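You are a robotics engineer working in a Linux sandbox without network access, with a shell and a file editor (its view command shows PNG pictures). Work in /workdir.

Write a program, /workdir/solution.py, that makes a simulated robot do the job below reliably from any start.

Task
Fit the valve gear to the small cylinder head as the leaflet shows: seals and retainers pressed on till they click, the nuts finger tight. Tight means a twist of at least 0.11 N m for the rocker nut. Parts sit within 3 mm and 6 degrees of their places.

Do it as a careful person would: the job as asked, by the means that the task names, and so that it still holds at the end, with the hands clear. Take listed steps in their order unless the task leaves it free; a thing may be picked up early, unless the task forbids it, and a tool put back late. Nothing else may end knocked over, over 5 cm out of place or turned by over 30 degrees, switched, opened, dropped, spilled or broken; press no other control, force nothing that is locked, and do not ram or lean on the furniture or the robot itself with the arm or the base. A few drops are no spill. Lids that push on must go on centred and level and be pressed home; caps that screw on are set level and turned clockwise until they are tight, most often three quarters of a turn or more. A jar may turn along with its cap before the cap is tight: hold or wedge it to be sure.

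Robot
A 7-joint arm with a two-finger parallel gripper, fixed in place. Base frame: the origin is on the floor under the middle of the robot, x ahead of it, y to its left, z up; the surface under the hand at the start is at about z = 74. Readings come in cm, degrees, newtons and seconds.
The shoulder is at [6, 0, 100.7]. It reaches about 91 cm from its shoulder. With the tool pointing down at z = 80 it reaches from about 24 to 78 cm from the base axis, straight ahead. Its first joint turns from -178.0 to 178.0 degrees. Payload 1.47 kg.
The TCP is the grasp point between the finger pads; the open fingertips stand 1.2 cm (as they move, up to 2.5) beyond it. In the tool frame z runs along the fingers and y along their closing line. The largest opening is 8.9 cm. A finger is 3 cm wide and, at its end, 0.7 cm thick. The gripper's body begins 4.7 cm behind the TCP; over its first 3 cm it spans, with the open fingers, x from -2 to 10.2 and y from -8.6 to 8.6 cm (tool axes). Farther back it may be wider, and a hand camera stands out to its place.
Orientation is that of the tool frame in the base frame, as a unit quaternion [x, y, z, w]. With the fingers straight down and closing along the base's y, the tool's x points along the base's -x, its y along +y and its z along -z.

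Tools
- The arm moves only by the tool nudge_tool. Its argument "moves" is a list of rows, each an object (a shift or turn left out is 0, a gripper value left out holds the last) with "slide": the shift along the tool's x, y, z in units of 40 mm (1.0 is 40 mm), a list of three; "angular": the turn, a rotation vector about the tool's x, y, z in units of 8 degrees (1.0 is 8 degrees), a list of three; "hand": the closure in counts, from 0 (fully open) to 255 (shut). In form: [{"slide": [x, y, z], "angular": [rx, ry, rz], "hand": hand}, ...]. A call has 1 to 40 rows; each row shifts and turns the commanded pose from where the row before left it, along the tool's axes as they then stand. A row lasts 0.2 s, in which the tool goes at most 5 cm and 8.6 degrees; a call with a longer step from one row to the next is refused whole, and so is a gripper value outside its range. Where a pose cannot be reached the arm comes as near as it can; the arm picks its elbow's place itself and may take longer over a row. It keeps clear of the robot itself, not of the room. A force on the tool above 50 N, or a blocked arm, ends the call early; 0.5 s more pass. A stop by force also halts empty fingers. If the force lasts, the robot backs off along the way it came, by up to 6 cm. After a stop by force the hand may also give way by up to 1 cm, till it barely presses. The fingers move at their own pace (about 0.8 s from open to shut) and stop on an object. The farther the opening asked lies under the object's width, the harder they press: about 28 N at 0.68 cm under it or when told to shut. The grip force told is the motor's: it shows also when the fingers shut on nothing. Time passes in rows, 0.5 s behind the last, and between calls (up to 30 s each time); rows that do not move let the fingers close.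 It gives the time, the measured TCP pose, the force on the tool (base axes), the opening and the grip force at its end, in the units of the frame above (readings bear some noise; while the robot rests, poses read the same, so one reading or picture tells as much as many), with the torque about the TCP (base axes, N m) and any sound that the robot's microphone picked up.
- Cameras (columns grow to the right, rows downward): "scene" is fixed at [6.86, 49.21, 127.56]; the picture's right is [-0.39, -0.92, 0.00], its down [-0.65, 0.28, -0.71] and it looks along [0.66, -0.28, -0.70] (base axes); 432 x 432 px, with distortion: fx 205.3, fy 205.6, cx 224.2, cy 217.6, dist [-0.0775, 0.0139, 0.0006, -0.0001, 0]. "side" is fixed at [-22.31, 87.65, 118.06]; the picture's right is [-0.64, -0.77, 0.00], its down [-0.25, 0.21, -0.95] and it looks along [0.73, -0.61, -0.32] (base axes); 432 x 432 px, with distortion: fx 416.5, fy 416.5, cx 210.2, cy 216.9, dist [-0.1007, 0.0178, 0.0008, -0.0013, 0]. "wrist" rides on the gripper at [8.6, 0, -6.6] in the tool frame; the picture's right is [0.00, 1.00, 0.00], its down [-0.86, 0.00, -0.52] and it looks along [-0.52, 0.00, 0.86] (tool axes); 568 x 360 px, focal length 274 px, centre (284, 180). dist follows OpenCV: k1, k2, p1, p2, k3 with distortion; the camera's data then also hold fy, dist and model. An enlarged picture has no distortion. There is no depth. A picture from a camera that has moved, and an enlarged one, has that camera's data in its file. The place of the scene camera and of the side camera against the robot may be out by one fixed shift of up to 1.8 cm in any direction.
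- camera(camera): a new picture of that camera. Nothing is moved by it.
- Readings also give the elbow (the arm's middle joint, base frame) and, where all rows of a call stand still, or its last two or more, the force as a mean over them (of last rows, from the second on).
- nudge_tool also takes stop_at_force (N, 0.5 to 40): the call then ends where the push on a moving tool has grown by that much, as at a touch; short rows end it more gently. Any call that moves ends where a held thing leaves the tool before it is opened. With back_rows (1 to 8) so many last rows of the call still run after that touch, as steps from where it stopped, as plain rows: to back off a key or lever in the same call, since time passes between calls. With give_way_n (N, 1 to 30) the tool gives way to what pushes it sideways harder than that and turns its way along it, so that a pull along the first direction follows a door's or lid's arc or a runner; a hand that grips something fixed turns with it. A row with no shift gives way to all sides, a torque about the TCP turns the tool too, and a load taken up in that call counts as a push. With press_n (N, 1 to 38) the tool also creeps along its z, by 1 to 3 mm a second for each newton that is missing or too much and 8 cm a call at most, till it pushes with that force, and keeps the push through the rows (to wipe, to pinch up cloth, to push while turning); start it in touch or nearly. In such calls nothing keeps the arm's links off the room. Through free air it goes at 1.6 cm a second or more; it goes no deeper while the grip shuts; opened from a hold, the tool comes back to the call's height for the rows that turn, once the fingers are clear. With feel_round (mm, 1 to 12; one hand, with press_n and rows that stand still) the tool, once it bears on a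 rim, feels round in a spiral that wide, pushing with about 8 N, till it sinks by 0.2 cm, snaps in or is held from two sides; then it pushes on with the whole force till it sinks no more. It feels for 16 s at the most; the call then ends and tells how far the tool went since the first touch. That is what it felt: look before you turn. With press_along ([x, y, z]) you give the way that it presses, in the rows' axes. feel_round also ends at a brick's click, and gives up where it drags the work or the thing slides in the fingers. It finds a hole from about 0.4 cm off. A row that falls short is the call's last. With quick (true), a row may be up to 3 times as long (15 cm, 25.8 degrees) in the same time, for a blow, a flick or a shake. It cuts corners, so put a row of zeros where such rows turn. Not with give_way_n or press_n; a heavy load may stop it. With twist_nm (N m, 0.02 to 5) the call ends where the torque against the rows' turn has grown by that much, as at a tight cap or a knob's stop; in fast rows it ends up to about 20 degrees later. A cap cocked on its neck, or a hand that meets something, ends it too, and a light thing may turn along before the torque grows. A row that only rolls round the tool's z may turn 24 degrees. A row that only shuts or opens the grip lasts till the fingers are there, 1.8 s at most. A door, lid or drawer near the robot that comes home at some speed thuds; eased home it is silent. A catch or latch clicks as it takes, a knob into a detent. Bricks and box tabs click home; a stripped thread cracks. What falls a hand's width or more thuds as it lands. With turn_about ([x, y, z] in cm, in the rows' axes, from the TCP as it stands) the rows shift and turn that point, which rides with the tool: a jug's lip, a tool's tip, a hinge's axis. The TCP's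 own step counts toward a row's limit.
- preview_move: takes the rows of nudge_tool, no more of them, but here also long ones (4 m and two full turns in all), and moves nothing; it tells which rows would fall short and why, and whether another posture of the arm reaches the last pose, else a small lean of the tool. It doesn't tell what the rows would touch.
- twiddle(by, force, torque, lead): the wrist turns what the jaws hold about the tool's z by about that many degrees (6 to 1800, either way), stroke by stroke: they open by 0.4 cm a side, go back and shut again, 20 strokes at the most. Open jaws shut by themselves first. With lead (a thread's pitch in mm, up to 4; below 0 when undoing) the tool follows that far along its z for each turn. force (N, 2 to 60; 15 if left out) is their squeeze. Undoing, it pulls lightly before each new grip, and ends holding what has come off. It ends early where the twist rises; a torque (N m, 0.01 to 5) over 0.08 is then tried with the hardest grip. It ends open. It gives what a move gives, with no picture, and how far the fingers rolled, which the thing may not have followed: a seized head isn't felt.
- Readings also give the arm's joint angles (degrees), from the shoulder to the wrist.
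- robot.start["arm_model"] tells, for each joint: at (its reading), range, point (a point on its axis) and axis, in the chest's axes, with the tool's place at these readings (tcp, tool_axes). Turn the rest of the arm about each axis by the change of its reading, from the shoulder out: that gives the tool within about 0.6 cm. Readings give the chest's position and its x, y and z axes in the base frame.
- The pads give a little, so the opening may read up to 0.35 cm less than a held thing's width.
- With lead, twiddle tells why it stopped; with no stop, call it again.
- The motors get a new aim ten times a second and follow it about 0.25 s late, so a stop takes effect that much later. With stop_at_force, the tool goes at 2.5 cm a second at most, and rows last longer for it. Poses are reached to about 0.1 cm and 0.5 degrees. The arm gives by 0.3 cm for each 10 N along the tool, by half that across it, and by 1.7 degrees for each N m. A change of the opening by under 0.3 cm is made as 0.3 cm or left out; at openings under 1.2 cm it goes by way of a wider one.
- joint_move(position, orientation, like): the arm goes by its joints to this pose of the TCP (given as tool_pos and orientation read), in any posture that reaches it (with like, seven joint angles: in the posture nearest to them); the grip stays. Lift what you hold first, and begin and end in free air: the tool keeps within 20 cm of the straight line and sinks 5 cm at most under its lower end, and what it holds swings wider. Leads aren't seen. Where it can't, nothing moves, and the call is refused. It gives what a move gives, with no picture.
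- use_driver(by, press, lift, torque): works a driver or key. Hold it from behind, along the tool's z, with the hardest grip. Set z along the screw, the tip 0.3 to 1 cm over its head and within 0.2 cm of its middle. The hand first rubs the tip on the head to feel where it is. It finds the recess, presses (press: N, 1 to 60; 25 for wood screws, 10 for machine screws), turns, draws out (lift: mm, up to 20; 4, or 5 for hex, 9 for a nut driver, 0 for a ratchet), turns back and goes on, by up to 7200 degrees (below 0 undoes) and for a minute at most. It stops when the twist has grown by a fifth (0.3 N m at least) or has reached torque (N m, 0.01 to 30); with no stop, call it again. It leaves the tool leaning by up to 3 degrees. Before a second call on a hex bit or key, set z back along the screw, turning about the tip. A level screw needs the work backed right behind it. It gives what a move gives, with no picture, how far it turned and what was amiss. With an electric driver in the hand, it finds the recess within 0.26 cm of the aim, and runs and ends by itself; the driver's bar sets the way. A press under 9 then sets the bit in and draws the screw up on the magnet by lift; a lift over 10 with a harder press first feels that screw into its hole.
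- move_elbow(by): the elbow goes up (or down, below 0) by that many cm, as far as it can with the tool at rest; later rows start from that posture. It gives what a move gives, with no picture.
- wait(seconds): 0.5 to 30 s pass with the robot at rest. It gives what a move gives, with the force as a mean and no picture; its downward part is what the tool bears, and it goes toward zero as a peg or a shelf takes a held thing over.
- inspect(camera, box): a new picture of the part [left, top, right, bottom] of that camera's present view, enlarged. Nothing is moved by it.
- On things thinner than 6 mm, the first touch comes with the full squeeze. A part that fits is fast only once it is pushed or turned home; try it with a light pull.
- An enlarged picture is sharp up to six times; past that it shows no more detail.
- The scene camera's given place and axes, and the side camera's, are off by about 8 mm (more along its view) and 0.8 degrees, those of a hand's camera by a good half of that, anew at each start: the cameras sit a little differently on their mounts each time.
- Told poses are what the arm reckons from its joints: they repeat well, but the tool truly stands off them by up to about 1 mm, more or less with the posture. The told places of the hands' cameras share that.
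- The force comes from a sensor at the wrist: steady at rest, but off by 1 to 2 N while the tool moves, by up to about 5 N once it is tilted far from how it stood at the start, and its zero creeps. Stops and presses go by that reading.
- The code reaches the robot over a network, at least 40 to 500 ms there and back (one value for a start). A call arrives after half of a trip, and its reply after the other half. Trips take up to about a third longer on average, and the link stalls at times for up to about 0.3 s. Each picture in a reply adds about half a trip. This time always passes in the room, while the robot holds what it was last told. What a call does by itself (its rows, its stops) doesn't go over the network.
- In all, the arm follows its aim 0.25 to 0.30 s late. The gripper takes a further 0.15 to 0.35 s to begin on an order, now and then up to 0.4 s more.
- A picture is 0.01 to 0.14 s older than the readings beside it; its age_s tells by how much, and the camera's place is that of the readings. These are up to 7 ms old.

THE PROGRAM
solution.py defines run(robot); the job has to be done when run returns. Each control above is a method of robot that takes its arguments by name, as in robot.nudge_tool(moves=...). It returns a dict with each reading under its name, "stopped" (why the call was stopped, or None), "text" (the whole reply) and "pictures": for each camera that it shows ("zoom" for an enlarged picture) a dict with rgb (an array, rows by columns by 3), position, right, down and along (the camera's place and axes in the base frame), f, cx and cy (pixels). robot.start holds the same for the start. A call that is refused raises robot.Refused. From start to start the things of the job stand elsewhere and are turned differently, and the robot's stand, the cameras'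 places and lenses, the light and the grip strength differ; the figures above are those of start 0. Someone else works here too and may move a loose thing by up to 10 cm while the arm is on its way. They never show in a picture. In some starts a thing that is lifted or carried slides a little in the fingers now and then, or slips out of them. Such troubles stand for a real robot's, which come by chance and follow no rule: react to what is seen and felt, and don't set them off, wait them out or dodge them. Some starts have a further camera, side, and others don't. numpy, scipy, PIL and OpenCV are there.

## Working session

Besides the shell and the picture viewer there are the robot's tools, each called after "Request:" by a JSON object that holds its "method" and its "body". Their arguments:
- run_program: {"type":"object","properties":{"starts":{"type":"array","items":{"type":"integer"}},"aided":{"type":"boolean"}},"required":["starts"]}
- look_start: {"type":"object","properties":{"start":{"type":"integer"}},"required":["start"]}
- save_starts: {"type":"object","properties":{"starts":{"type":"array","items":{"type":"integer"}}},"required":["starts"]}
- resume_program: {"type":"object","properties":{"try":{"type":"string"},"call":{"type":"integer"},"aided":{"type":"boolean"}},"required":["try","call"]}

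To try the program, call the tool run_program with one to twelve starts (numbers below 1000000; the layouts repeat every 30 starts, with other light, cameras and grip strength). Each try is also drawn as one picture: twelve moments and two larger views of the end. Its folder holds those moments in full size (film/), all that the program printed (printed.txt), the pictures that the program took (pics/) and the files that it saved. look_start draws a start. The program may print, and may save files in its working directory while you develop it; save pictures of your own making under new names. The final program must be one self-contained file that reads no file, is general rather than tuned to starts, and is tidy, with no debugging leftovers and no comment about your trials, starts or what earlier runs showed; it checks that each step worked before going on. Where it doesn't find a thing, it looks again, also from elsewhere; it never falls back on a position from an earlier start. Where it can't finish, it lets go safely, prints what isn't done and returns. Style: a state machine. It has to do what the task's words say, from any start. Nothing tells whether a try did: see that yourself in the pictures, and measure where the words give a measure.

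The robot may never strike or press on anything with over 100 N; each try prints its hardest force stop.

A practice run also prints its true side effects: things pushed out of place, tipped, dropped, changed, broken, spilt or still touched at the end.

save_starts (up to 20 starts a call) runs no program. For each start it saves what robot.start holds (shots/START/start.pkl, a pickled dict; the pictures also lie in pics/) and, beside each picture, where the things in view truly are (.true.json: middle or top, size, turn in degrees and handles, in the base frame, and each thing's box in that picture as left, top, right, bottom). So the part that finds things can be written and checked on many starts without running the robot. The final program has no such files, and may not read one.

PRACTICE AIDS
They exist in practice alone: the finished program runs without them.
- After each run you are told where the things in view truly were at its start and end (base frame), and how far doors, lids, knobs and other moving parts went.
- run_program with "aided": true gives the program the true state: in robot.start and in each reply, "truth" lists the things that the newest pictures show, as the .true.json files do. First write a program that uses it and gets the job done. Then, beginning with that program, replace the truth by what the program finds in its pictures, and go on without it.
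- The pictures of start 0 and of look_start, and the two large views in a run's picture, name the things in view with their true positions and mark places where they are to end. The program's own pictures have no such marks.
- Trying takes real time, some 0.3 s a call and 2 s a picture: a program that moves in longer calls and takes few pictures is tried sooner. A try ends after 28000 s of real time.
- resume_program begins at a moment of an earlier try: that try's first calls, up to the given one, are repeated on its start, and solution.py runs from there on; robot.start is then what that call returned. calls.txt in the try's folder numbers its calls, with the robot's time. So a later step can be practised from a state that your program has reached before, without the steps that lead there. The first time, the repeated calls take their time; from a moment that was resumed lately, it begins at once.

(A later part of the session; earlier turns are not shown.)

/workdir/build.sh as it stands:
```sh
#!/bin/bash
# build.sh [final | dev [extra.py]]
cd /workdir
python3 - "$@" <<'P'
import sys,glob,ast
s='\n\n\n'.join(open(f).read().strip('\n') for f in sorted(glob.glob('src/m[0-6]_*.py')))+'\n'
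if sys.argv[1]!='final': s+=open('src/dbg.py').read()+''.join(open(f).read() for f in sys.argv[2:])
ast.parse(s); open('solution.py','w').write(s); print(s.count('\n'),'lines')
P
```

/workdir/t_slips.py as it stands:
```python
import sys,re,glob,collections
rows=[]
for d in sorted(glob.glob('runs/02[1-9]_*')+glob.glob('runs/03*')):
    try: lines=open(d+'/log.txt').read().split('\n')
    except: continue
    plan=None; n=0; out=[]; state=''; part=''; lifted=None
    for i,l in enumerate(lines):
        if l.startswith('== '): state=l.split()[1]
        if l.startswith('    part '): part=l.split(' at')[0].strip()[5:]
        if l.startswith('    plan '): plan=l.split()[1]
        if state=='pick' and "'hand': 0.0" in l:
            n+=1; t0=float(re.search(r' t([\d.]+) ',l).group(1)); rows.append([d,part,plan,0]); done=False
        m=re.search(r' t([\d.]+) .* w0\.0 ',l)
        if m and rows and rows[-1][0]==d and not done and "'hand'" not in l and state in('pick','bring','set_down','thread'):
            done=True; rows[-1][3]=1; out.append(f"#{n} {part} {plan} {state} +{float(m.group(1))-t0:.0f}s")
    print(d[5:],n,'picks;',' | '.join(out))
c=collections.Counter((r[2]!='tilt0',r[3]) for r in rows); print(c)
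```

Request:
{"method": "run_program", "body": {"starts": [125,126,131,132,134,135,137,138,139,141,142,144], "aided": true}}

```text
start 125: the program ran to its end; ended at 1112 s after 681 calls; force stops 0; side effects: none; picture: runs/029_start125/film.png
truly, at the start (base frame, cm): checking spring middle [42.8, 9.2, 76.2], turned 128.0 degrees; rocker arm middle [44.0, -44.1, 74.8], turned -174.0 degrees; checking spring middle [69.6, 23.3, 76.2], turned 137.0 degrees; rocker arm middle [40.6, -14.1, 75.6], turned 102.0 degrees; checking spring middle [58.3, 55.4, 76.2], turned 112.0 degrees; rocker arm middle [67.4, -28.6, 74.8], turned 120.0 degrees; checking spring middle [44.9, 35.7, 77.0], turned -67.0 degrees; rocker arm middle [51.3, -26.6, 75.6], turned -81.0 degrees; stem seal middle [37.3, 42.9, 74.7], turned -111.0 degrees; spring retainer middle [50.0, 41.1, 75.8], turned -90.0 degrees; stem seal middle [37.9, 29.6, 74.7], turned 149.0 degrees; spring retainer middle [50.0, 35.7, 75.8], turned -90.0 degrees; rocker nut middle [44.9, 14.2, 74.8], turned 122.0 degrees; stem seal middle [54.9, 39.1, 75.5], turned -162.0 degrees; spring retainer middle [50.0, 30.3, 75.8], turned -90.0 degrees; rocker nut middle [58.3, -41.5, 74.8], turned -20.0 degrees
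truly, at the end (base frame, cm): checking spring middle [52.4, -3.7, 82.8], turned 82.0 degrees; rocker arm middle [44.0, -44.1, 74.8], turned -174.0 degrees; checking spring middle [52.4, 2.1, 82.8], turned 106.0 degrees; rocker arm middle [40.6, -14.1, 75.6], turned 102.0 degrees; checking spring middle [52.5, 7.9, 82.8], turned 73.0 degrees; rocker arm middle [67.4, -28.6, 74.8], turned 120.0 degrees; checking spring middle [52.5, 13.7, 82.8], turned -111.0 degrees; rocker arm middle [51.3, -26.6, 75.6], turned -81.0 degrees; stem seal middle [52.4, -3.7, 82.3], turned -127.0 degrees; spring retainer middle [52.4, 7.9, 85.1], turned -135.0 degrees; rocker nut middle [64.5, -7.5, 74.8], turned -80.0 degrees; stem seal middle [52.4, 2.1, 82.3], turned 149.0 degrees; spring retainer middle [52.4, 2.1, 85.1], turned -150.0 degrees; rocker nut middle [44.9, 14.2, 74.8], turned 122.0 degrees; stem seal middle [52.4, 7.9, 82.3], turned 167.0 degrees; spring retainer middle [52.4, -3.7, 85.1], turned -150.0 degrees
Setback: forced drop.
Setback: forced drop.
Setback: the retainer has slipped.
Setback: the retainer has slipped.
Stopped, as it got no further after many attempts. Not done: retainer 4, rocker arm 1, rocker arm 2, rocker arm 3, rocker arm 4, nut 1, nut 2, nut 3, nut 4.
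END left 9 calls 681 pics 132 t 1111.2

start 126: the program ran to its end; ended at 1463 s after 861 calls; force stops 0; side effects: none; picture: runs/029_start126/film.png
truly, at the start (base frame, cm): checking spring middle [31.6, 56.5, 76.2], turned 123.0 degrees; rocker arm middle [76.0, 19.3, 74.8], turned 61.0 degrees; checking spring middle [9.3, 49.6, 77.0], turned 141.0 degrees; rocker arm middle [65.8, -6.4, 74.8], turned 58.0 degrees; checking spring middle [14.4, 68.5, 76.2], turned -65.0 degrees; rocker arm middle [58.3, 12.0, 75.6], turned 154.0 degrees; checking spring middle [31.8, 21.7, 76.2], turned 42.0 degrees; rocker arm middle [61.8, 3.5, 75.6], turned -34.0 degrees; stem seal middle [1.8, 62.8, 74.7], turned 133.0 degrees; spring retainer middle [11.7, 55.1, 75.8], turned -40.0 degrees; rocker nut middle [70.6, -0.4, 74.8], turned 58.0 degrees; stem seal middle [14.5, 57.6, 75.5], turned 141.0 degrees; spring retainer middle [15.9, 51.7, 75.8], turned -40.0 degrees; rocker nut middle [45.3, 16.5, 74.8], turned -24.0 degrees; stem seal middle [25.6, 32.8, 74.7], turned 174.0 degrees; spring retainer middle [20.0, 48.2, 75.8], turned -40.0 degrees
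truly, at the end (base frame, cm): checking spring middle [46.9, 30.1, 82.8], turned 93.0 degrees; rocker arm middle [43.9, 41.8, 86.6], turned -62.0 degrees; checking spring middle [41.1, 40.2, 82.8], turned 81.0 degrees; rocker arm middle [41.0, 46.8, 86.6], turned -60.0 degrees; checking spring middle [38.2, 45.2, 82.8], turned -125.0 degrees; rocker arm middle [49.5, 31.7, 86.6], turned -60.0 degrees; checking spring middle [44.0, 35.2, 82.8], turned 19.0 degrees; rocker arm middle [46.7, 36.7, 86.6], turned -60.0 degrees; stem seal middle [38.2, 45.3, 82.3], turned 74.0 degrees; spring retainer middle [38.2, 45.3, 85.1], turned -107.0 degrees; rocker nut middle [70.6, -0.4, 74.8], turned 58.0 degrees; stem seal middle [41.1, 40.2, 82.3], turned 108.0 degrees; spring retainer middle [41.1, 40.2, 85.1], turned -115.0 degrees; rocker nut middle [45.3, 16.5, 74.8], turned -24.0 degrees; stem seal middle [44.0, 35.2, 82.3], turned 142.0 degrees; spring retainer middle [44.0, 35.2, 85.1], turned 39.0 degrees
Setback: the retainer has slipped.
Setback: forced drop.
Setback: the rocker arm has slipped.
Setback: forced drop.
Setback: the head is not where it was.
Stopped, as a nut is stuck on its post. Not done: nut 1, nut 2, nut 3, nut 4.
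END left 4 calls 854 pics 149 t 1463.2

start 131: the program ran to its end; ended at 1301 s after 626 calls; force stops 0; side effects: none; picture: runs/029_start131/film.png
truly, at the start (base frame, cm): checking spring middle [47.8, 28.1, 76.2], turned -147.0 degrees; rocker arm middle [77.4, -34.0, 74.8], turned -74.0 degrees; checking spring middle [50.0, 17.0, 76.2], turned 6.0 degrees; rocker arm middle [52.8, -10.2, 74.8], turned -166.0 degrees; checking spring middle [67.6, 17.9, 77.0], turned 94.0 degrees; rocker arm middle [61.3, -34.6, 75.6], turned -108.0 degrees; checking spring middle [61.4, 28.6, 76.2], turned -23.0 degrees; rocker arm middle [44.9, -42.3, 74.8], turned 156.0 degrees; stem seal middle [48.0, -4.2, 74.7], turned -43.0 degrees; spring retainer middle [63.1, 19.7, 75.8], turned -91.0 degrees; rocker nut middle [51.0, -18.2, 74.8], turned 79.0 degrees; stem seal middle [48.3, -8.0, 74.7], turned -44.0 degrees; spring retainer middle [63.0, 14.3, 75.8], turned -91.0 degrees; rocker nut middle [46.9, -15.8, 74.8], turned -60.0 degrees; stem seal middle [48.6, -27.5, 74.7], turned 149.0 degrees; spring retainer middle [62.9, 8.9, 75.8], turned -91.0 degrees
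truly, at the end (base frame, cm): checking spring middle [62.4, -6.2, 82.8], turned -178.0 degrees; rocker arm middle [77.4, -34.0, 74.8], turned -74.0 degrees; checking spring middle [62.1, -17.8, 82.8], turned -10.0 degrees; rocker arm middle [52.8, -10.2, 74.8], turned -166.0 degrees; checking spring middle [62.0, -23.6, 82.8], turned 77.0 degrees; rocker arm middle [61.3, -34.6, 75.6], turned -108.0 degrees; checking spring middle [62.3, -12.0, 82.8], turned -54.0 degrees; rocker arm middle [44.9, -42.3, 74.8], turned 156.0 degrees; stem seal middle [62.0, -23.6, 82.3], turned 32.0 degrees; spring retainer middle [62.2, -12.0, 85.1], turned -108.0 degrees; rocker nut middle [51.0, -18.2, 74.8], turned 79.0 degrees; stem seal middle [62.2, -12.0, 82.3], turned -82.0 degrees; spring retainer middle [62.1, -17.8, 85.1], turned -92.0 degrees; rocker nut middle [46.9, -15.8, 74.8], turned -60.0 degrees; stem seal middle [62.1, -17.8, 82.3], turned 157.0 degrees; spring retainer middle [62.0, -23.6, 85.1], turned -92.0 degrees
Setback: forced drop.
Setback: the retainer has slipped.
Setback: the retainer has slipped.
Stopped, as it got no further after many attempts. Not done: retainer 4, rocker arm 1, rocker arm 2, rocker arm 3, rocker arm 4, nut 1, nut 2, nut 3, nut 4.
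END left 9 calls 626 pics 119 t 1300.2

start 132: the program ran to its end; ended at 2599 s after 1035 calls; force stops 0; side effects: none; picture: runs/029_start132/film.png
truly, at the start (base frame, cm): checking spring middle [34.5, 65.4, 76.2], turned 104.0 degrees; rocker arm middle [82.7, 14.5, 74.8], turned -49.0 degrees; checking spring middle [13.0, 47.5, 76.2], turned -48.0 degrees; rocker arm middle [75.5, 21.9, 74.8], turned 100.0 degrees; checking spring middle [16.1, 53.3, 76.2], turned -153.0 degrees; rocker arm middle [69.4, -10.5, 74.8], turned 29.0 degrees; checking spring middle [21.3, 37.5, 76.2], turned 116.0 degrees; rocker arm middle [54.5, 9.9, 74.8], turned 21.0 degrees; stem seal middle [27.4, 60.2, 74.7], turned -158.0 degrees; spring retainer middle [27.5, 50.3, 75.8], turned -45.0 degrees; rocker nut middle [62.5, -3.3, 74.8], turned -180.0 degrees; stem seal middle [52.9, 49.3, 74.7], turned 103.0 degrees; spring retainer middle [31.3, 46.5, 75.8], turned -45.0 degrees; rocker nut middle [80.2, 3.4, 75.6], turned -49.0 degrees; stem seal middle [25.3, 46.0, 75.5], turned -90.0 degrees; spring retainer middle [35.2, 42.6, 75.8], turned -45.0 degrees
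truly, at the end (base frame, cm): checking spring middle [56.8, 24.4, 82.8], turned 89.0 degrees; rocker arm middle [54.9, 30.7, 86.6], turned -45.0 degrees; checking spring middle [52.7, 28.5, 82.8], turned -78.0 degrees; rocker arm middle [59.0, 26.7, 86.6], turned -45.0 degrees; checking spring middle [48.5, 32.6, 82.8], turned 179.0 degrees; rocker arm middle [50.8, 34.8, 86.6], turned -45.0 degrees; checking spring middle [60.9, 20.2, 82.8], turned 86.0 degrees; rocker arm middle [63.1, 22.5, 86.6], turned -45.0 degrees; stem seal middle [48.5, 32.5, 82.3], turned 156.0 degrees; spring retainer middle [48.5, 32.5, 85.1], turned 27.0 degrees; rocker nut middle [55.3, 31.1, 88.4], turned -66.0 degrees; stem seal middle [56.7, 24.4, 82.3], turned 101.0 degrees; spring retainer middle [52.6, 28.4, 85.1], turned -45.0 degrees; rocker nut middle [59.4, 27.0, 88.4], turned -60.0 degrees; stem seal middle [52.6, 28.4, 82.3], turned -104.0 degrees; spring retainer middle [56.7, 24.4, 85.1], turned -46.0 degrees
Setback: forced drop.
Setback: the retainer has slipped.
Setback: forced drop.
Setback: the nut has slipped.
The valve gear is fitted.
END left 0 calls 1034 pics 150 t 2599.1

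start 134: the program ran to its end; ended at 2988 s after 1110 calls; force stops 0; side effects: none; picture: runs/029_start134/film.png
truly, at the start (base frame, cm): checking spring middle [2.9, 59.7, 76.2], turned -148.0 degrees; rocker arm middle [35.1, 24.2, 74.8], turned 123.0 degrees; checking spring middle [22.6, 54.6, 77.0], turned 57.0 degrees; rocker arm middle [57.1, 19.9, 75.6], turned 125.0 degrees; checking spring middle [23.9, 29.4, 76.2], turned 49.0 degrees; rocker arm middle [64.4, -6.6, 74.8], turned -113.0 degrees; checking spring middle [10.9, 40.6, 76.2], turned 15.0 degrees; rocker arm middle [70.8, 5.4, 75.2], turned -113.0 degrees; stem seal middle [33.2, 56.1, 74.7], turned -22.0 degrees; spring retainer middle [13.4, 57.3, 75.8], turned -45.0 degrees; rocker nut middle [65.2, 25.7, 74.8], turned 9.0 degrees; stem seal middle [16.8, 48.4, 75.5], turned 160.0 degrees; spring retainer middle [17.2, 53.5, 75.8], turned -45.0 degrees; rocker nut middle [49.7, 41.0, 74.8], turned -136.0 degrees; stem seal middle [29.8, 58.3, 74.7], turned -121.0 degrees; spring retainer middle [21.0, 49.7, 75.8], turned -45.0 degrees
truly, at the end (base frame, cm): checking spring middle [34.4, 39.6, 82.8], turned 167.0 degrees; rocker arm middle [49.0, 29.6, 86.6], turned -44.0 degrees; checking spring middle [42.7, 31.4, 82.8], turned 28.0 degrees; rocker arm middle [44.9, 33.7, 86.6], turned -45.0 degrees; checking spring middle [46.8, 27.3, 82.8], turned 34.0 degrees; rocker arm middle [36.6, 41.8, 86.6], turned -45.0 degrees; checking spring middle [38.5, 35.5, 82.8], turned -29.0 degrees; rocker arm middle [40.8, 37.8, 86.6], turned -45.0 degrees; stem seal middle [34.4, 39.5, 82.3], turned -29.0 degrees; spring retainer middle [34.4, 39.5, 85.1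], turned 67.0 degrees; rocker nut middle [45.3, 34.1, 88.4], turned 176.0 degrees; stem seal middle [38.5, 35.5, 82.3], turned 126.0 degrees; spring retainer middle [38.5, 35.5, 85.1], turned -120.0 degrees; rocker nut middle [49.4, 30.0, 88.4], turned 118.0 degrees; stem seal middle [42.6, 31.4, 82.3], turned -150.0 degrees; spring retainer middle [42.6, 31.4, 85.1], turned -45.0 degrees
Setback: there is no way to the next place.
Setback: forced drop.
Setback: the retainer is not on its post.
Setback: forced drop.
Setback: the nut has slipped.
The valve gear is fitted.
END left 0 calls 1108 pics 163 t 2987.2

start 135: the program ran to its end; ended at 2368 s after 983 calls; force stops 0; side effects: none; picture: runs/029_start135/film.png
truly, at the start (base frame, cm): checking spring middle [59.4, 32.4, 76.2], turned -173.0 degrees; rocker arm middle [51.8, 3.6, 75.2], turned 51.0 degrees; checking spring middle [54.7, 65.9, 76.2], turned -2.0 degrees; rocker arm middle [27.5, -8.8, 74.8], turned 171.0 degrees; checking spring middle [29.2, 19.2, 76.2], turned -109.0 degrees; rocker arm middle [54.4, -7.7, 74.8], turned -132.0 degrees; checking spring middle [50.0, 68.7, 76.2], turned -102.0 degrees; rocker arm middle [38.9, -9.5, 75.6], turned 12.0 degrees; stem seal middle [46.4, 46.0, 75.5], turned -42.0 degrees; spring retainer middle [37.8, 60.7, 75.8], turned -88.0 degrees; rocker nut middle [56.2, 21.8, 74.8], turned 140.0 degrees; stem seal middle [32.8, 37.5, 74.7], turned 120.0 degrees; spring retainer middle [38.0, 55.3, 75.8], turned -88.0 degrees; rocker nut middle [39.7, -20.6, 74.8], turned 96.0 degrees; stem seal middle [32.9, 67.1, 74.7], turned 130.0 degrees; spring retainer middle [38.2, 49.9, 75.8], turned -88.0 degrees
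truly, at the end (base frame, cm): checking spring middle [42.4, 16.3, 82.8], turned 140.0 degrees; rocker arm middle [45.6, 16.3, 86.6], turned -90.0 degrees; checking spring middle [42.4, 27.9, 82.8], turned -14.0 degrees; rocker arm middle [45.6, 33.7, 86.6], turned -89.0 degrees; checking spring middle [42.3, 22.1, 82.8], turned -154.0 degrees; rocker arm middle [45.5, 27.9, 86.6], turned -90.0 degrees; checking spring middle [42.4, 33.7, 82.8], turned -114.0 degrees; rocker arm middle [45.6, 22.1, 86.6], turned -90.0 degrees; stem seal middle [42.4, 16.3, 82.3], turned -88.0 degrees; spring retainer middle [42.4, 33.7, 85.1], turned -148.0 degrees; rocker nut middle [46.2, 16.3, 88.4], turned -52.0 degrees; stem seal middle [42.4, 22.1, 82.3], turned 91.0 degrees; spring retainer middle [42.4, 27.9, 85.1], turned -148.0 degrees; rocker nut middle [46.2, 27.9, 88.4], turned -40.0 degrees; stem seal middle [42.4, 27.9, 82.3], turned -74.0 degrees; spring retainer middle [42.4, 22.1, 85.1], turned -148.0 degrees
Setback: forced drop.
Setback: forced drop.
The valve gear is fitted.
END left 0 calls 977 pics 133 t 2368.0

start 137: the program ran to its end; ended at 2585 s after 975 calls; force stops 0; side effects: none; picture: runs/029_start137/film.png
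truly, at the start (base frame, cm): checking spring middle [62.7, 50.9, 76.2], turned -99.0 degrees; rocker arm middle [44.9, 2.3, 74.8], turned -116.0 degrees; checking spring middle [59.6, 29.6, 77.0], turned 34.0 degrees; rocker arm middle [70.6, -16.7, 74.8], turned 14.0 degrees; checking spring middle [44.9, 22.4, 76.2], turned -65.0 degrees; rocker arm middle [61.4, -14.1, 75.7], turned -25.0 degrees; checking spring middle [48.5, 12.0, 76.2], turned 88.0 degrees; rocker arm middle [74.7, -26.2, 74.8], turned 33.0 degrees; stem seal middle [49.2, 40.0, 75.5], turned 78.0 degrees; spring retainer middle [55.0, 46.1, 75.8], turned -90.0 degrees; rocker nut middle [44.6, -38.2, 74.8], turned -8.0 degrees; stem seal middle [72.5, 47.1, 74.7], turned -123.0 degrees; spring retainer middle [55.0, 40.7, 75.8], turned -90.0 degrees; rocker nut middle [41.6, -24.7, 74.8], turned 160.0 degrees; stem seal middle [48.6, 55.7, 74.7], turned 82.0 degrees; spring retainer middle [55.0, 35.3, 75.8], turned -90.0 degrees
truly, at the end (base frame, cm): checking spring middle [57.4, 12.9, 82.8], turned -151.0 degrees; rocker arm middle [60.5, 1.3, 86.6], turned -90.0 degrees; checking spring middle [57.4, 1.3, 82.8], turned 8.0 degrees; rocker arm middle [60.5, 12.9, 86.6], turned -90.0 degrees; checking spring middle [57.4, 18.7, 82.8], turned -95.0 degrees; rocker arm middle [60.5, 7.1, 86.6], turned -90.0 degrees; checking spring middle [57.4, 7.1, 82.8], turned 128.0 degrees; rocker arm middle [60.6, 18.7, 86.6], turned -90.0 degrees; stem seal middle [57.3, 18.7, 82.3], turned 77.0 degrees; spring retainer middle [57.3, 18.7, 85.1], turned -135.0 degrees; rocker nut middle [61.1, 18.7, 88.4], turned 10.0 degrees; stem seal middle [57.3, 7.1, 82.3], turned -25.0 degrees; spring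 retainer middle [57.3, 12.9, 85.1], turned -135.0 degrees; rocker nut middle [61.1, 7.1, 88.4], turned 13.0 degrees; stem seal middle [57.3, 12.9, 82.3], turned 15.0 degrees; spring retainer middle [57.3, 7.1, 85.1], turned -135.0 degrees
Setback: forced drop.
Setback: forced drop.
The valve gear is fitted.
END left 0 calls 975 pics 131 t 2584.2

start 138: the program ran to its end; ended at 2562 s after 1027 calls; force stops 0; side effects: none; picture: runs/029_start138/film.png
truly, at the start (base frame, cm): checking spring middle [42.5, 26.1, 76.2], turned 177.0 degrees; rocker arm middle [42.7, -26.4, 74.8], turned 162.0 degrees; checking spring middle [49.4, 22.0, 76.2], turned 164.0 degrees; rocker arm middle [43.2, -8.1, 74.8], turned 180.0 degrees; checking spring middle [43.7, 10.1, 76.2], turned -15.0 degrees; rocker arm middle [50.6, -34.5, 74.8], turned 75.0 degrees; checking spring middle [73.3, 17.7, 76.2], turned -78.0 degrees; rocker arm middle [58.0, -12.2, 75.6], turned 15.0 degrees; stem seal middle [49.8, 33.6, 75.5], turned -143.0 degrees; spring retainer middle [55.0, 46.1, 75.8], turned -90.0 degrees; rocker nut middle [56.9, -20.4, 75.6], turned 41.0 degrees; stem seal middle [68.4, 27.3, 74.7], turned 61.0 degrees; spring retainer middle [55.0, 40.7, 75.8], turned -90.0 degrees; rocker nut middle [68.8, -27.7, 74.8], turned 109.0 degrees; stem seal middle [49.2, 11.7, 74.7], turned -109.0 degrees; spring retainer middle [55.0, 35.3, 75.8], turned -90.0 degrees
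truly, at the end (base frame, cm): checking spring middle [57.1, 18.7, 82.8], turned 148.0 degrees; rocker arm middle [60.4, 12.9, 86.6], turned -89.0 degrees; checking spring middle [57.4, 1.3, 82.8], turned 149.0 degrees; rocker arm middle [60.5, 7.1, 86.6], turned -89.0 degrees; checking spring middle [57.3, 7.0, 82.8], turned -30.0 degrees; rocker arm middle [60.3, 18.7, 86.6], turned -89.0 degrees; checking spring middle [57.2, 12.8, 82.8], turned -122.0 degrees; rocker arm middle [60.5, 1.3, 86.6], turned -90.0 degrees; stem seal middle [57.1, 18.6, 82.3], turned -153.0 degrees; spring retainer middle [57.1, 18.6, 85.1], turned -134.0 degrees; rocker nut middle [61.1, 7.1, 88.4], turned 72.0 degrees; stem seal middle [57.2, 12.8, 82.3], turned -105.0 degrees; spring retainer middle [57.2, 12.8, 85.1], turned -150.0 degrees; rocker nut middle [61.0, 12.9, 88.4], turned -107.0 degrees; stem seal middle [57.3, 7.0, 82.3], turned 86.0 degrees; spring retainer middle [57.3, 7.0, 85.1], turned -150.0 degrees
Setback: forced drop.
Setback: forced drop.
The valve gear is fitted.
END left 0 calls 1027 pics 136 t 2561.8

start 139: the program ran to its end; ended at 2279 s after 908 calls; force stops 0; side effects: none; picture: runs/029_start139/film.png
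truly, at the start (base frame, cm): checking spring middle [17.0, 43.9, 76.2], turned -107.0 degrees; rocker arm middle [65.3, 37.8, 74.8], turned 106.0 degrees; checking spring middle [15.5, 79.4, 76.2], turned 35.0 degrees; rocker arm middle [62.0, 9.6, 75.6], turned 85.0 degrees; checking spring middle [14.3, 55.2, 77.0], turned -81.0 degrees; rocker arm middle [64.7, 27.4, 75.3], turned -42.0 degrees; checking spring middle [21.4, 40.0, 76.2], turned 122.0 degrees; rocker arm middle [77.6, 28.4, 74.8], turned -119.0 degrees; stem seal middle [19.9, 66.1, 75.5], turned -47.0 degrees; spring retainer middle [13.4, 64.4, 75.8], turned -45.0 degrees; rocker nut middle [47.1, 12.8, 74.8], turned -79.0 degrees; stem seal middle [33.1, 61.7, 74.7], turned -156.0 degrees; spring retainer middle [17.2, 60.6, 75.8], turned -45.0 degrees; rocker nut middle [28.3, 32.8, 74.8], turned -159.0 degrees; stem seal middle [39.3, 20.5, 74.7], turned -147.0 degrees; spring retainer middle [21.0, 56.8, 75.8], turned -45.0 degrees
truly, at the end (base frame, cm): checking spring middle [34.5, 46.7, 82.8], turned 148.0 degrees; rocker arm middle [49.0, 36.7, 86.6], turned -45.0 degrees; checking spring middle [38.6, 42.6, 82.8], turned -4.0 degrees; rocker arm middle [40.8, 44.9, 86.6], turned -46.0 degrees; checking spring middle [42.6, 38.5, 82.8], turned -111.0 degrees; rocker arm middle [44.9, 40.8, 86.6], turned -45.0 degrees; checking spring middle [46.7, 34.4, 82.8], turned 92.0 degrees; rocker arm middle [36.7, 48.9, 86.6], turned -45.0 degrees; stem seal middle [46.7, 34.4, 82.3], turned -47.0 degrees; spring retainer middle [34.4, 46.7, 85.1], turned -90.0 degrees; rocker nut middle [41.2, 45.3, 88.4], turned -124.0 degrees; stem seal middle [38.5, 42.6, 82.3], turned 176.0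 degrees; spring retainer middle [38.5, 42.6, 85.1], turned -105.0 degrees; rocker nut middle [49.4, 37.1, 88.4], turned -5.0 degrees; stem seal middle [42.6, 38.5, 82.3], turned -130.0 degrees; spring retainer middle [42.6, 38.5, 85.1], turned -105.0 degrees
Setback: forced drop.
Setback: forced drop.
The valve gear is fitted.
END left 0 calls 908 pics 125 t 2278.9

start 141: the program ran to its end; ended at 2641 s after 931 calls; force stops 0; side effects: none; picture: runs/029_start141/film.png
truly, at the start (base frame, cm): checking spring middle [60.2, 32.5, 76.2], turned 124.0 degrees; rocker arm middle [69.4, -57.7, 74.8], turned 110.0 degrees; checking spring middle [44.1, 18.2, 76.2], turned 90.0 degrees; rocker arm middle [45.9, -24.1, 74.8], turned -44.0 degrees; checking spring middle [56.0, 27.8, 76.2], turned -91.0 degrees; rocker arm middle [54.2, -51.7, 75.6], turned -177.0 degrees; checking spring middle [75.9, 1.3, 76.2], turned -116.0 degrees; rocker arm middle [66.1, -35.5, 75.2], turned -27.0 degrees; stem seal middle [43.2, -6.1, 74.7], turned -146.0 degrees; spring retainer middle [55.0, 21.1, 75.8], turned -90.0 degrees; rocker nut middle [43.1, -33.0, 74.8], turned -80.0 degrees; stem seal middle [47.3, -14.4, 74.7], turned -35.0 degrees; spring retainer middle [55.0, 15.7, 75.8], turned -90.0 degrees; rocker nut middle [49.6, -33.6, 75.6], turned -62.0 degrees; stem seal middle [73.9, 19.2, 74.7], turned -48.0 degrees; spring retainer middle [55.0, 10.3, 75.8], turned -90.0 degrees
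truly, at the end (base frame, cm): checking spring middle [57.4, -6.4, 82.8], turned 94.0 degrees; rocker arm middle [60.6, -6.3, 86.6], turned -90.0 degrees; checking spring middle [57.4, -17.9, 82.8], turned 60.0 degrees; rocker arm middle [60.6, -23.7, 86.6], turned -90.0 degrees; checking spring middle [57.3, -12.1, 82.8], turned -121.0 degrees; rocker arm middle [60.6, -12.1, 86.6], turned -90.0 degrees; checking spring middle [57.4, -23.8, 82.8], turned -116.0 degrees; rocker arm middle [60.6, -17.9, 86.6], turned -90.0 degrees; stem seal middle [57.3, -6.3, 82.3], turned -146.0 degrees; spring retainer middle [57.3, -6.3, 85.1], turned -120.0 degrees; rocker nut middle [61.2, -12.1, 88.4], turned -107.0 degrees; stem seal middle [57.4, -17.9, 82.3], turned 12.0 degrees; spring retainer middle [57.4, -12.1, 85.1], turned -90.0 degrees; rocker nut middle [61.2, -17.9, 88.4], turned -110.0 degrees; spring retainer middle [57.4, -17.9, 85.1], turned -90.0 degrees; rocker nut middle [61.2, -23.7, 88.4], turned 10.0 degrees
Setback: forced drop.
Setback: forced drop.
The valve gear is fitted.
END left 0 calls 931 pics 127 t 2639.7

start 142: the program ran to its end; ended at 927 s after 685 calls; force stops 0; side effects: none; picture: runs/029_start142/film.png
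truly, at the start (base frame, cm): checking spring middle [31.4, 61.8, 76.2], turned -92.0 degrees; rocker arm middle [33.6, 30.3, 74.8], turned -165.0 degrees; checking spring middle [11.0, 49.1, 76.2], turned -80.0 degrees; rocker arm middle [72.4, 41.5, 74.8], turned -171.0 degrees; checking spring middle [28.5, 40.1, 76.2], turned -56.0 degrees; rocker arm middle [67.9, 2.4, 74.8], turned 34.0 degrees; checking spring middle [15.7, 44.2, 76.2], turned -133.0 degrees; rocker arm middle [76.6, 11.2, 74.8], turned 144.0 degrees; stem seal middle [30.9, 69.3, 74.7], turned 33.0 degrees; spring retainer middle [13.4, 64.4, 75.8], turned -45.0 degrees; rocker nut middle [62.9, 20.1, 75.6], turned -39.0 degrees; stem seal middle [23.1, 41.1, 74.7], turned -81.0 degrees; spring retainer middle [17.2, 60.6, 75.8], turned -45.0 degrees; rocker nut middle [57.6, 26.9, 75.6], turned 92.0 degrees; stem seal middle [20.2, 67.7, 75.5], turned 161.0 degrees; spring retainer middle [21.0, 56.8, 75.8], turned -45.0 degrees
truly, at the end (base frame, cm): checking spring middle [42.7, 38.6, 82.8], turned -104.0 degrees; rocker arm middle [33.6, 30.3, 74.8], turned -165.0 degrees; checking spring middle [38.6, 42.7, 82.8], turned -124.0 degrees; rocker arm middle [72.4, 41.5, 74.8], turned -171.0 degrees; checking spring middle [46.8, 34.5, 82.8], turned -100.0 degrees; rocker arm middle [67.9, 2.4, 74.8], turned 34.0 degrees; checking spring middle [34.4, 46.8, 82.8], turned -163.0 degrees; rocker arm middle [76.6, 11.2, 74.8], turned 144.0 degrees; stem seal middle [46.8, 34.4, 82.3], turned 3.0 degrees; spring retainer middle [26.6, 40.3, 75.3], turned 62.0 degrees; rocker nut middle [62.9, 20.1, 75.6], turned -39.0 degrees; stem seal middle [42.7, 38.5, 82.3], turned -66.0 degrees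; spring retainer middle [38.6, 42.6, 85.1], turned -105.0 degrees; rocker nut middle [57.6, 26.9, 75.6], turned 92.0 degrees; stem seal middle [38.6, 42.6, 82.3], turned 116.0 degrees; spring retainer middle [42.7, 38.5, 85.1], turned -105.0 degrees
Setback: forced drop.
Setback: forced drop.
Setback: the retainer has slipped.
Stopped, as no retainer was found. Not done: retainer 4, rocker arm 1, rocker arm 2, rocker arm 3, rocker arm 4, nut 1, nut 2, nut 3, nut 4.
END left 9 calls 685 pics 135 t 926.7

start 144: the program ran to its end; ended at 2561 s after 1052 calls; force stops 0; side effects: none; picture: runs/029_start144/film.png
truly, at the start (base frame, cm): checking spring middle [34.7, 53.8, 76.2], turned -133.0 degrees; rocker arm middle [63.4, 2.0, 75.6], turned -97.0 degrees; checking spring middle [41.2, 17.0, 76.2], turned -113.0 degrees; rocker arm middle [54.5, 6.2, 74.8], turned -134.0 degrees; checking spring middle [43.0, 47.3, 76.2], turned 122.0 degrees; rocker arm middle [91.3, -13.5, 74.8], turned -10.0 degrees; checking spring middle [24.3, 29.2, 76.2], turned 91.0 degrees; rocker arm middle [82.8, 13.8, 74.8], turned 6.0 degrees; stem seal middle [22.2, 50.9, 74.7], turned 59.0 degrees; spring retainer middle [27.5, 43.2, 75.8], turned -45.0 degrees; rocker nut middle [79.3, -18.7, 74.8], turned 66.0 degrees; stem seal middle [18.7, 32.3, 74.7], turned 61.0 degrees; spring retainer middle [31.3, 39.4, 75.8], turned -45.0 degrees; rocker nut middle [63.3, -10.5, 74.8], turned 113.0 degrees; stem seal middle [54.2, 40.9, 74.7], turned 160.0 degrees; spring retainer middle [35.2, 35.6, 75.8], turned -45.0 degrees
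truly, at the end (base frame, cm): checking spring middle [48.6, 25.5, 82.8], turned -148.0 degrees; rocker arm middle [59.0, 19.6, 86.6], turned -45.0 degrees; checking spring middle [60.9, 13.2, 82.8], turned -91.0 degrees; rocker arm middle [63.1, 15.5, 86.6], turned -45.0 degrees; checking spring middle [56.8, 17.3, 82.8], turned 114.0 degrees; rocker arm middle [50.8, 27.8, 86.6], turned -45.0 degrees; checking spring middle [52.7, 21.4, 82.8], turned 76.0 degrees; rocker arm middle [54.9, 23.7, 86.6], turned -45.0 degrees; stem seal middle [48.5, 25.5, 82.3], turned 29.0 degrees; spring retainer middle [48.5, 25.5, 85.1], turned -60.0 degrees; rocker nut middle [51.2, 28.2, 88.4], turned 117.0 degrees; stem seal middle [52.6, 21.4, 82.3], turned 31.0 degrees; spring retainer middle [52.6, 21.4, 85.1], turned -45.0 degrees; rocker nut middle [55.3, 24.1, 88.4], turned 56.0 degrees; stem seal middle [56.7, 17.3, 82.3], turned 119.0 degrees; spring retainer middle [56.7, 17.3, 85.1], turned -46.0 degrees
Setback: forced drop.
Setback: forced drop.
Setback: the rocker arm has slipped.
Setback: the nut has slipped.
The valve gear is fitted.
END left 0 calls 1052 pics 154 t 2560.6
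```

```bash
cd /workdir; export OMP_NUM_THREADS=1 OPENBLAS_NUM_THREADS=1; ./build.sh final; python3 t_slips.py 2>&1 | grep '^029'; for s in 125 131 142; do echo "#### $s"; grep -n "SETBACK\|PRINT\|HOOK" runs/029_start$s/log.txt; done
```

```text
1767 lines
029_start125 13 picks; #10 retainer/up tilt0 set_down +40s
029_start126 24 picks; #10 retainer/up tilt0 bring +3s | #15 rocker arm/up tilt0 pick +1s
029_start131 14 picks; #11 retainer/up tilt0 set_down +41s
029_start132 33 picks; #13 retainer/up tilt0 pick +1s | #30 nut/side tilt20 set_down +4s
029_start134 36 picks; #35 nut/up tilt0 pick +2s
029_start135 35 picks; 
029_start137 33 picks; 
029_start138 34 picks; 
029_start139 30 picks; 
029_start141 31 picks; 
029_start142 19 picks; #18 retainer/up tilt0 pick +1s
029_start144 36 picks; #17 rocker arm/up tilt0 pick +1s | #33 nut/side tilt45 set_down +5s
#### 125
47:HOOKS {8, 3} {17, 10}
167:HOOK drop over post
171:  SETBACK Setback: forced drop.
372:HOOK drop over post
376:  SETBACK Setback: forced drop.
390:  SETBACK Setback: the retainer has slipped.
396:  SETBACK Setback: the retainer has slipped.
553:HOOK take_off
862:  PRINT Stopped, as it got no further after many attempts. Not done: retainer 4, rocker arm 1, rocker arm 2, rocker arm 3, rocker arm 4, nut 1, nut 2, nut 3, nut 4.
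#### 131
51:HOOKS {8, 18} {16, 3}
235:HOOK take_off
412:HOOK drop over post
416:  SETBACK Setback: forced drop.
430:  SETBACK Setback: the retainer has slipped.
436:  SETBACK Setback: the retainer has slipped.
871:  PRINT Stopped, as it got no further after many attempts. Not done: retainer 4, rocker arm 1, rocker arm 2, rocker arm 3, rocker arm 4, nut 1, nut 2, nut 3, nut 4.
#### 142
67:HOOKS {2, 4} {16, 3}
170:HOOK drop over post
174:  SETBACK Setback: forced drop.
293:HOOK take_off
320:HOOK drop over post
324:  SETBACK Setback: forced drop.
608:  SETBACK Setback: the retainer has slipped.
763:  PRINT Stopped, as no retainer was found. Not done: retainer 4, rocker arm 1, rocker arm 2, rocker arm 3, rocker arm 4, nut 1, nut 2, nut 3, nut 4.
```

```bash
cd /workdir; sed -n 360,445p runs/029_start125/log.txt | cut -c1-260; echo ....; tail -22 runs/029_start125/log.txt | cut -c1-260
```

```text
    c302 t466.9 joint p[-4.95 19.97  6.39] w3.85 F[-0.2, -0.1, 0.0] {'dq': 1}
    pic47 half3.3
    find_top retainer shift(tool)[0. 0. 0.] strength 4.01
    c305 t469.5 nudge p[-5.07 19.89  6.4 ] w3.85 F[-0.4, -0.1, 0.1] 
    c306 t473.8 nudge{'stop_at_force': 6.0} p[-5.04 19.93 -2.66] w3.85 F[-0.1, -0.3, -0.1] 
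    c307 t475.3 nudge{'hand': 0.0} p[-5.05 19.93 -2.66] w2.68 F[-0.4, -0.6, 0.0] 
    c308 t476.6 nudge p[-5.07 19.9   6.38] w2.68 F[-0.1, -0.3, -0.9] 
== bring c308 step8 visits3
    c309 t478.0 joint p[-9.78  7.85  8.85] w2.68 F[-0.1, 0.1, -0.5] {'dq': 3}
    c310 t479.3 joint p[-9.3  -0.28 11.2 ] w2.68 F[0.0, -0.2, -0.3] {'dq': 0}
    c311 t481.3 joint p[-2.66 -8.64 13.52] w2.68 F[-0.3, -0.2, -0.3] {'dq': 6}
    c312 t484.4 nudge{'stop_at_force': 6.0} p[-2.56 -8.72 10.01] w2.68 F[-0.4, -0.2, -0.5] 
HOOK drop over post
    c313 t485.9 nudge{'hand': 4.0} p[-2.55 -8.72 10.01] w3.95 F[-0.3, 0.1, -0.2] 
    c315 t488.1 nudge p[-2.62 -8.68 14.87] w3.95 F[0.0, -0.2, -0.5] 
    c316 t489.6 nudge{'hand': 0.0} p[-2.6  -8.67 14.9 ] w0.0 F[0.0, -0.4, -0.5] 
  SETBACK Setback: forced drop.
== recover c316 step8 visits4
    c318 t493.0 nudge{'hand': 4.0} p[-2.6  -8.67 14.89] w4.0 F[0.0, -0.1, -0.5] 
== feel_seat c318 step8 visits5
    c319 t494.3 nudge p[-2.59 -8.68  8.41] w4.0 F[0.5, -0.3, 0.2] 
    c321 t496.4 nudge p[-2.6  -8.67  8.39] w4.0 F[-0.1, -0.5, 0.0] 
    c322 t498.5 nudge{'hand': 1.2} p[-2.55 -8.54  8.61] w1.17 F[-0.3, 3.8, 2.7] 
    c323 t499.9 nudge{'stop_at_force': 6.0} p[-2.56 -8.5   8.59] w1.12 F[0.6, 3.0, 0.4] {'stop': 'stopped in row 4: the force on the tool changed by as much as was asked; the commanded pose now lies on the ro'}
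    c324 t500.8 nudge p[-2.61 -8.76 10.99] w0.96 F[-0.5, 0.2, -0.8] 
    c325 t502.5 nudge{'hand': 4.0} p[-2.58 -8.74 11.05] w3.95 F[-0.2, -0.2, -0.1] 
    c326 t503.6 nudge p[-2.59 -8.74 14.86] w3.95 F[-0.2, -0.2, 0.0] 
== take_off c327 step8 visits6
    c328 t508.3 nudge{'stop_at_force': 6.0} p[-2.58 -8.73  8.  ] w3.95 F[0.0, 0.3, -0.2] 
    c329 t509.8 nudge{'hand': 0.0} p[-2.58 -8.71  8.02] w0.6 F[-0.2, 0.7, -0.3] 
  SETBACK Setback: the retainer has slipped.
== recover c329 step8 visits7
    c331 t512.8 nudge{'stop_at_force': 15} p[-2.61 -8.78  9.88] w0.0 F[-0.4, -0.3, -0.3] {'stop': 'stopped in row 4: the held thing left the tool; the commanded pose is now the measured one'}
== put_back c332 step8 visits8
== set_down c332 step8 visits9
    c333 t515.1 joint p[ -4.74 -11.45   9.36] w0.0 F[-0.4, 0.1, -0.1] {'dq': 6}
  SETBACK Setback: the retainer has slipped.
== recover c333 step8 visits10
    c335 t518.5 nudge{'hand': 4.0} p[ -4.72 -11.43   9.33] w4.0 F[-0.1, -0.2, 0.0] 
    c336 t521.8 nudge{'stop_at_force': 15} p[ -4.68 -11.5   15.85] w4.0 F[-0.6, 0.0, -0.3] 
== survey c337 step8 visits11
    c338 t525.4 joint p[-10.66 -29.99  39.45] w4.0 F[0.1, 0.2, -0.3] {'dq': 1}
    pic48 half0.0
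    pic49 half15.0
    pic50 half15.0
    c345 t532.5 joint p[-10.67   0.03  39.51] w4.0 F[-0.1, 0.1, -0.4] {'dq': 0}
    pic51 half0.0
    pic52 half15.0
    pic53 half15.0
    c352 t539.4 joint p[-10.62  29.91  39.57] w4.0 F[-0.3, 0.2, -0.6] {'dq': 4}
    pic54 half0.0
    pic55 half15.0
    pic56 half15.0
    c359 t546.5 joint p[-9.59  0.08 39.01] w4.0 F[0.1, 0.6, -0.8] {'dq': 0}
    pic57 half0.0
    fit_head (array([55.07,  5.06, 80.49]), 0.01, 'shift', array([ 0.01,  0.02, -0.07]), [12, 12, 12, 10, 12]) 
    scene -21.0 (np.float64(-61.0), np.float64(60.900000000000006)) ['tray/up at[ -7.51 -27.11   0.13] yaw-2 mf0.79 tr0', 'tray/up at[-5.03 28.09 -0.26] yaw0 mf0.11 tr0'] leaflet/up at[20.59 12.44  0.01] yaw-4 mf0.06 tr0 [0, 0, 0, 3, 4, 4]
== search_deck c361 step8 visits12
    c362 t551.0 joint p[-5.83 -5.97 20.99] w4.0 F[-0.2, 0.3, -0.1] {'dq': 0}
    pic58 half8.0
    sees retainer/up at[ 1.73 -6.22  6.55] yaw0 mf0.01 tr0; spring/side at[-10.54  10.12  -0.  ] yaw113 mf0.04 tr0
    c365 t554.7 joint p[-5.9   5.89 20.97] w4.0 F[0.3, 0.2, -0.4] {'dq': 0}
    pic59 half8.0
    sees nut/side at[-10.18   8.93   0.  ] yaw35 mf0.05 tr0
== choose c367 step8 visits13
== examine c367 step8 visits14
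    part retainer/up at[ 1.73 -6.22  6.55] yaw0 mf0.01 tr0
    c368 t557.8 joint p[-4.18 -6.17 21.47] w4.0 F[0.0, 0.5, -0.3] {'dq': 0}
    pic60 half7.0
    sees retainer/up at[ 1.72 -6.25  6.55] yaw0 mf0.01 tr0
== choose c370 step8 visits15
== examine c370 step8 visits16
    part retainer/up at[-5.03 25.33  1.27] yaw0 mf0.02 tr0
    c371 t565.7 joint p[-9.91 21.89 16.1 ] w4.0 F[-0.1, 0.1, -0.2] {'dq': 0}
    pic61 half7.0
    sees retainer/up at[-5.03 30.73  1.27] yaw0 mf0.02 tr0; retainer/up at[-5.01 25.32  1.27] yaw0 mf0.02 tr0
    plan tilt0 yaw25 r54 w2.7 up op4.0 held[0.   0.   2.68] None
== pick c373 step8 visits17
    c374 t569.0 nudge{'hand': 4.0} p[-9.95 21.99 16.18] w4.0 F[0.3, 0.1, -0.4] 
    c375 t570.5 joint p[-4.96 25.31  6.49] w4.0 F[0.0, -0.3, -0.1] {'dq': 1}
    pic62 half3.3
    find_top retainer shift(tool)[0. 0. 0.] strength 3.66
    c378 t572.9 nudge p[-4.99 25.3   6.46] w4.0 F[-0.2, -0.2, -0.3] 
    c379 t577.2 nudge{'stop_at_force': 6.0} p[-5.02 25.24 -2.58] w4.0 F[0.3, 0.2, -0.2] 
    c380 t578.9 nudge{'hand': 0.0} p[-5.02 25.24 -2.58] w2.68 F[0.0, 0.2, 0.0] 
    c381 t580.2 nudge p[-5.03 25.21  6.49] w2.68 F[0.2, 0.6, -0.3] 
....
== look_round c668 step11 visits75
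    c669 t1092.5 joint p[-4.13 -6.1  33.44] w4.03 F[0.5, 0.7, -0.2] {'dq': 0}
    pic129 half14.0
    sees retainer/up at[ 1.73 -6.29  6.55] yaw0 mf0.06 tr20; rocker arm/side at[-13.67 -19.1    0.8 ] yaw19 mf0.04 tr0; nut/side at[  9.47 -12.38  -0.  ] yaw6 mf0.11 tr0; nut/side at[-9.99  8.94 -0.  ] yaw40 mf0.10 tr0; nut/side at[-13.71  -4.27  -0.  ] yaw120
== choose c671 step11 visits76
== examine c671 step11 visits77
    part retainer/up at[ 1.73 -6.29  6.55] yaw0 mf0.06 tr20
    c672 t1096.6 joint p[-2.   -1.63 21.34] w4.03 F[0.4, 0.3, 0.4] {'dq': 2}
    pic130 half7.0
    sees retainer/up at[ 1.69 -6.22  6.55] yaw0 mf0.01 tr20
    plan tilt0 yaw-99 r51 w2.7 up op4.0 held[0.   0.   2.68] -> [ 10.51 -23.48  -3.89] tilt0
== pick c674 step11 visits78
    c675 t1103.8 nudge{'hand': 4.0} p[-2.01 -1.65 21.36] w4.03 F[0.3, 0.2, 0.3] 
    c676 t1105.3 joint p[ 1.74 -6.24 11.69] w4.03 F[0.3, -0.1, 0.1] {'dq': 4}
    pic131 half3.3
== look_round c678 step11 visits79
    c679 t1110.0 joint p[-4.14 -6.1  33.42] w4.03 F[1.0, 0.4, 0.4] {'dq': 0}
    pic132 half14.0
    sees retainer/up at[ 1.73 -6.26  6.55] yaw0 mf0.06 tr21; rocker arm/side at[-13.67 -19.1    0.8 ] yaw19 mf0.04 tr0; nut/side at[  9.46 -12.43  -0.  ] yaw19 mf0.10 tr0; nut/side at[-10.     8.98  -0.  ] yaw40 mf0.10 tr0; nut/side at[-13.77  -4.27  -0.  ] ya
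== choose c681 step11 visits80
  PRINT Stopped, as it got no further after many attempts. Not done: retainer 4, rocker arm 1, rocker arm 2, rocker arm 3, rocker arm 4, nut 1, nut 2, nut 3, nut 4.
END 9
```

```bash
cd /workdir; sed -n 596,765p runs/029_start142/log.txt | grep -v "joint p\|    pic" | cut -c1-330
```

```text
    sees retainer/up at[-5.01 36.1   1.27] yaw0 mf0.03 tr0
    plan tilt0 yaw7 r65 w2.7 up op4.0 held[0.   0.   2.68] None
== pick c497 step11 visits2
    c498 t720.0 nudge{'hand': 4.0} p[-9.66 32.42 16.09] w3.96 F[0.5, -0.1, -0.3] 
    find_top retainer shift(tool)[0. 0. 0.] strength 3.78
    c502 t723.7 nudge p[-5.07 36.07  6.38] w3.96 F[0.1, 0.0, 0.1] 
    c503 t727.9 nudge{'stop_at_force': 6.0} p[-5.07 36.04 -2.63] w3.96 F[0.7, -0.2, 0.2] 
    c504 t729.4 nudge{'hand': 0.0} p[-5.07 36.05 -2.6 ] w2.61 F[0.6, 0.3, 0.7] 
    c505 t730.8 nudge p[-5.05 36.05  6.46] w0.0 F[0.5, -0.1, -0.1] {'stop': 'stopped in row 3: the held thing left the tool; the commanded pose is now the measured one'}
  SETBACK Setback: the retainer has slipped.
== recover c505 step11 visits3
    c507 t733.9 nudge{'hand': 4.0} p[-5.05 36.05  6.46] w3.99 F[0.4, 0.0, -0.2] 
    c508 t738.3 nudge{'stop_at_force': 15} p[-5.05 36.03 15.75] w3.99 F[0.6, 0.0, -0.2] 
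== survey c509 step11 visits4
    fit_head (array([42.45, 42.41, 80.57]), 45.02, 'shift', array([-0.02, -0.04,  0.01]), [12, 12, 12, 10, 12]) 
    scene -21.0 (np.float64(-60.8), np.float64(60.70000000000002)) ['tray/up at[-5.08 27.99 -0.38] yaw45 mf0.20 tr0', 'tray/up at[ -5.   -27.95   0.13] yaw45 mf0.09 tr0'] leaflet/up at[16.29 11.03  0.05] yaw38 mf0.12 tr0 [0, 0, 0, 1, 4, 4]
== choose c534 step11 visits5
== examine c534 step11 visits6
    part retainer/down at[-1.29 37.34  0.8 ] yaw0 mf0.09 tr0
    sees retainer/down at[-1.27 37.35  0.8 ] yaw0 mf0.02 tr0
    plan tilt55 yaw23 r67 w2.7 down op4.0 held[-0.9   0.    2.07] -> [-12.74  12.04  -3.52] tilt-35
== pick c537 step11 visits7
    c538 t767.6 nudge{'hand': 4.0} p[-5.95 33.83 15.6 ] w3.99 F[0.6, -0.3, 0.1] 
    c541 t771.5 nudge p[-1.87 36.38  6.05] w3.99 F[0.2, -0.3, 0.1] 
    c542 t775.7 nudge{'stop_at_force': 6.0} p[-1.8  36.42 -2.94] w3.99 F[0.1, -0.4, 0.2] 
    c543 t777.0 nudge{'hand': 0.0} p[-1.81 36.41 -2.95] w2.64 F[0.1, -0.4, 0.1] 
    c544 t778.2 nudge p[-1.81 36.36  5.93] w2.64 F[0.4, -0.6, -0.1] 
== set_down c544 step11 visits8
    sees rocker arm/up at[-15.18  -2.94  -0.02] yaw-74 mf0.06 tr0
    c551 t792.1 nudge{'stop_at_force': 6.0} p[-12.7   12.08  -3.55] w2.64 F[0.4, -0.5, -0.3] 
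    c552 t793.3 nudge{'hand': 4.0} p[-12.69  12.08  -3.55] w4.03 F[0.5, -0.4, -0.1] 
    c553 t794.5 nudge p[-12.76  12.08   5.44] w4.03 F[0.4, -0.1, 0.1] 
== examine c553 step11 visits9
    part retainer/up at[-12.03   9.78   0.  ] yaw63 mfinf tr0
    sees yellow seal/side at[-12.73   9.58   0.  ] yaw151 mf0.25 tr0; rocker arm/up at[-15.18  -2.94  -0.02] yaw-74 mf0.06 tr0
== choose c556 step11 visits10
== survey c556 step11 visits11
    fit_head (array([42.45, 42.38, 80.53]), 44.99, 'shift', array([-0.02, -0.02, -0.03]), [8, 12, 12, 12, 12, 11, 12]) 
    scene -21.1 (np.float64(-60.8), np.float64(60.80000000000001)) ['tray/up at[ -5.01 -28.01   0.05] yaw45 mf0.12 tr0', 'tray/up at[-5.08 27.96 -0.43] yaw45 mf0.15 tr0'] leaflet/up at[16.26 11.08  0.28] yaw38 mf0.18 tr0 [0, 1, 0, 0, 4, 4]
== choose c601 step11 visits12
== examine c601 step11 visits13
    part yellow seal/down at[-12.79   9.51   0.  ] yaw0 mf0.25 tr0
    sees yellow seal/side at[-12.69   9.59   0.  ] yaw151 mf0.27 tr0; rocker arm/up at[-15.2   -2.96  -0.01] yaw-75 mf0.06 tr0
== choose c604 step11 visits14
== survey c604 step11 visits15
    fit_head (array([42.46, 42.39, 80.54]), 45.0, 'shift', array([0.01, 0.  , 0.01]), [12, 12, 12, 11, 12]) 
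    scene -20.9 (np.float64(-60.8), np.float64(60.80000000000001)) ['tray/up at[-5.08 28.   -0.34] yaw45 mf0.23 tr0', 'tray/up at[ -5.02 -27.96   0.16] yaw45 mf0.10 tr0'] leaflet/up at[16.27 11.07  0.13] yaw38 mf0.13 tr0 [0, 1, 0, 0, 4, 4]
== choose c634 step11 visits16
== examine c634 step11 visits17
    part yellow seal/side at[-12.83   9.27   0.  ] yaw-104 mf0.18 tr0
    sees yellow seal/side at[-12.69   9.6    0.  ] yaw151 mf0.27 tr0; rocker arm/down at[-14.5   -1.86   0.  ] yaw106 mf0.08 tr0
== choose c637 step11 visits18
== survey c637 step11 visits19
    fit_head (array([42.45, 42.41, 80.52]), 44.99, 'shift', array([ 0.01,  0.02, -0.02]), [8, 12, 12, 12, 12, 11, 12]) 
    scene -21.1 (np.float64(-60.8), np.float64(60.80000000000001)) ['tray/up at[ -5.   -28.01   0.08] yaw45 mf0.12 tr0', 'tray/up at[-5.07 28.   -0.43] yaw45 mf0.14 tr0'] leaflet/up at[16.26 11.06  0.28] yaw38 mf0.14 tr0 [0, 1, 0, 0, 4, 4]
== choose c682 step11 visits20
== examine c682 step11 visits21
    part yellow seal/down at[-12.76   9.49   0.  ] yaw0 mf0.25 tr0
    sees yellow seal/side at[-12.71   9.61   0.  ] yaw153 mf0.26 tr0; rocker arm/up at[-15.2   -2.97  -0.01] yaw-74 mf0.07 tr0
== choose c685 step11 visits22
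  PRINT Stopped, as no retainer was found. Not done: retainer 4, rocker arm 1, rocker arm 2, rocker arm 3, rocker arm 4, nut 1, nut 2, nut 3, nut 4.
END 9
```

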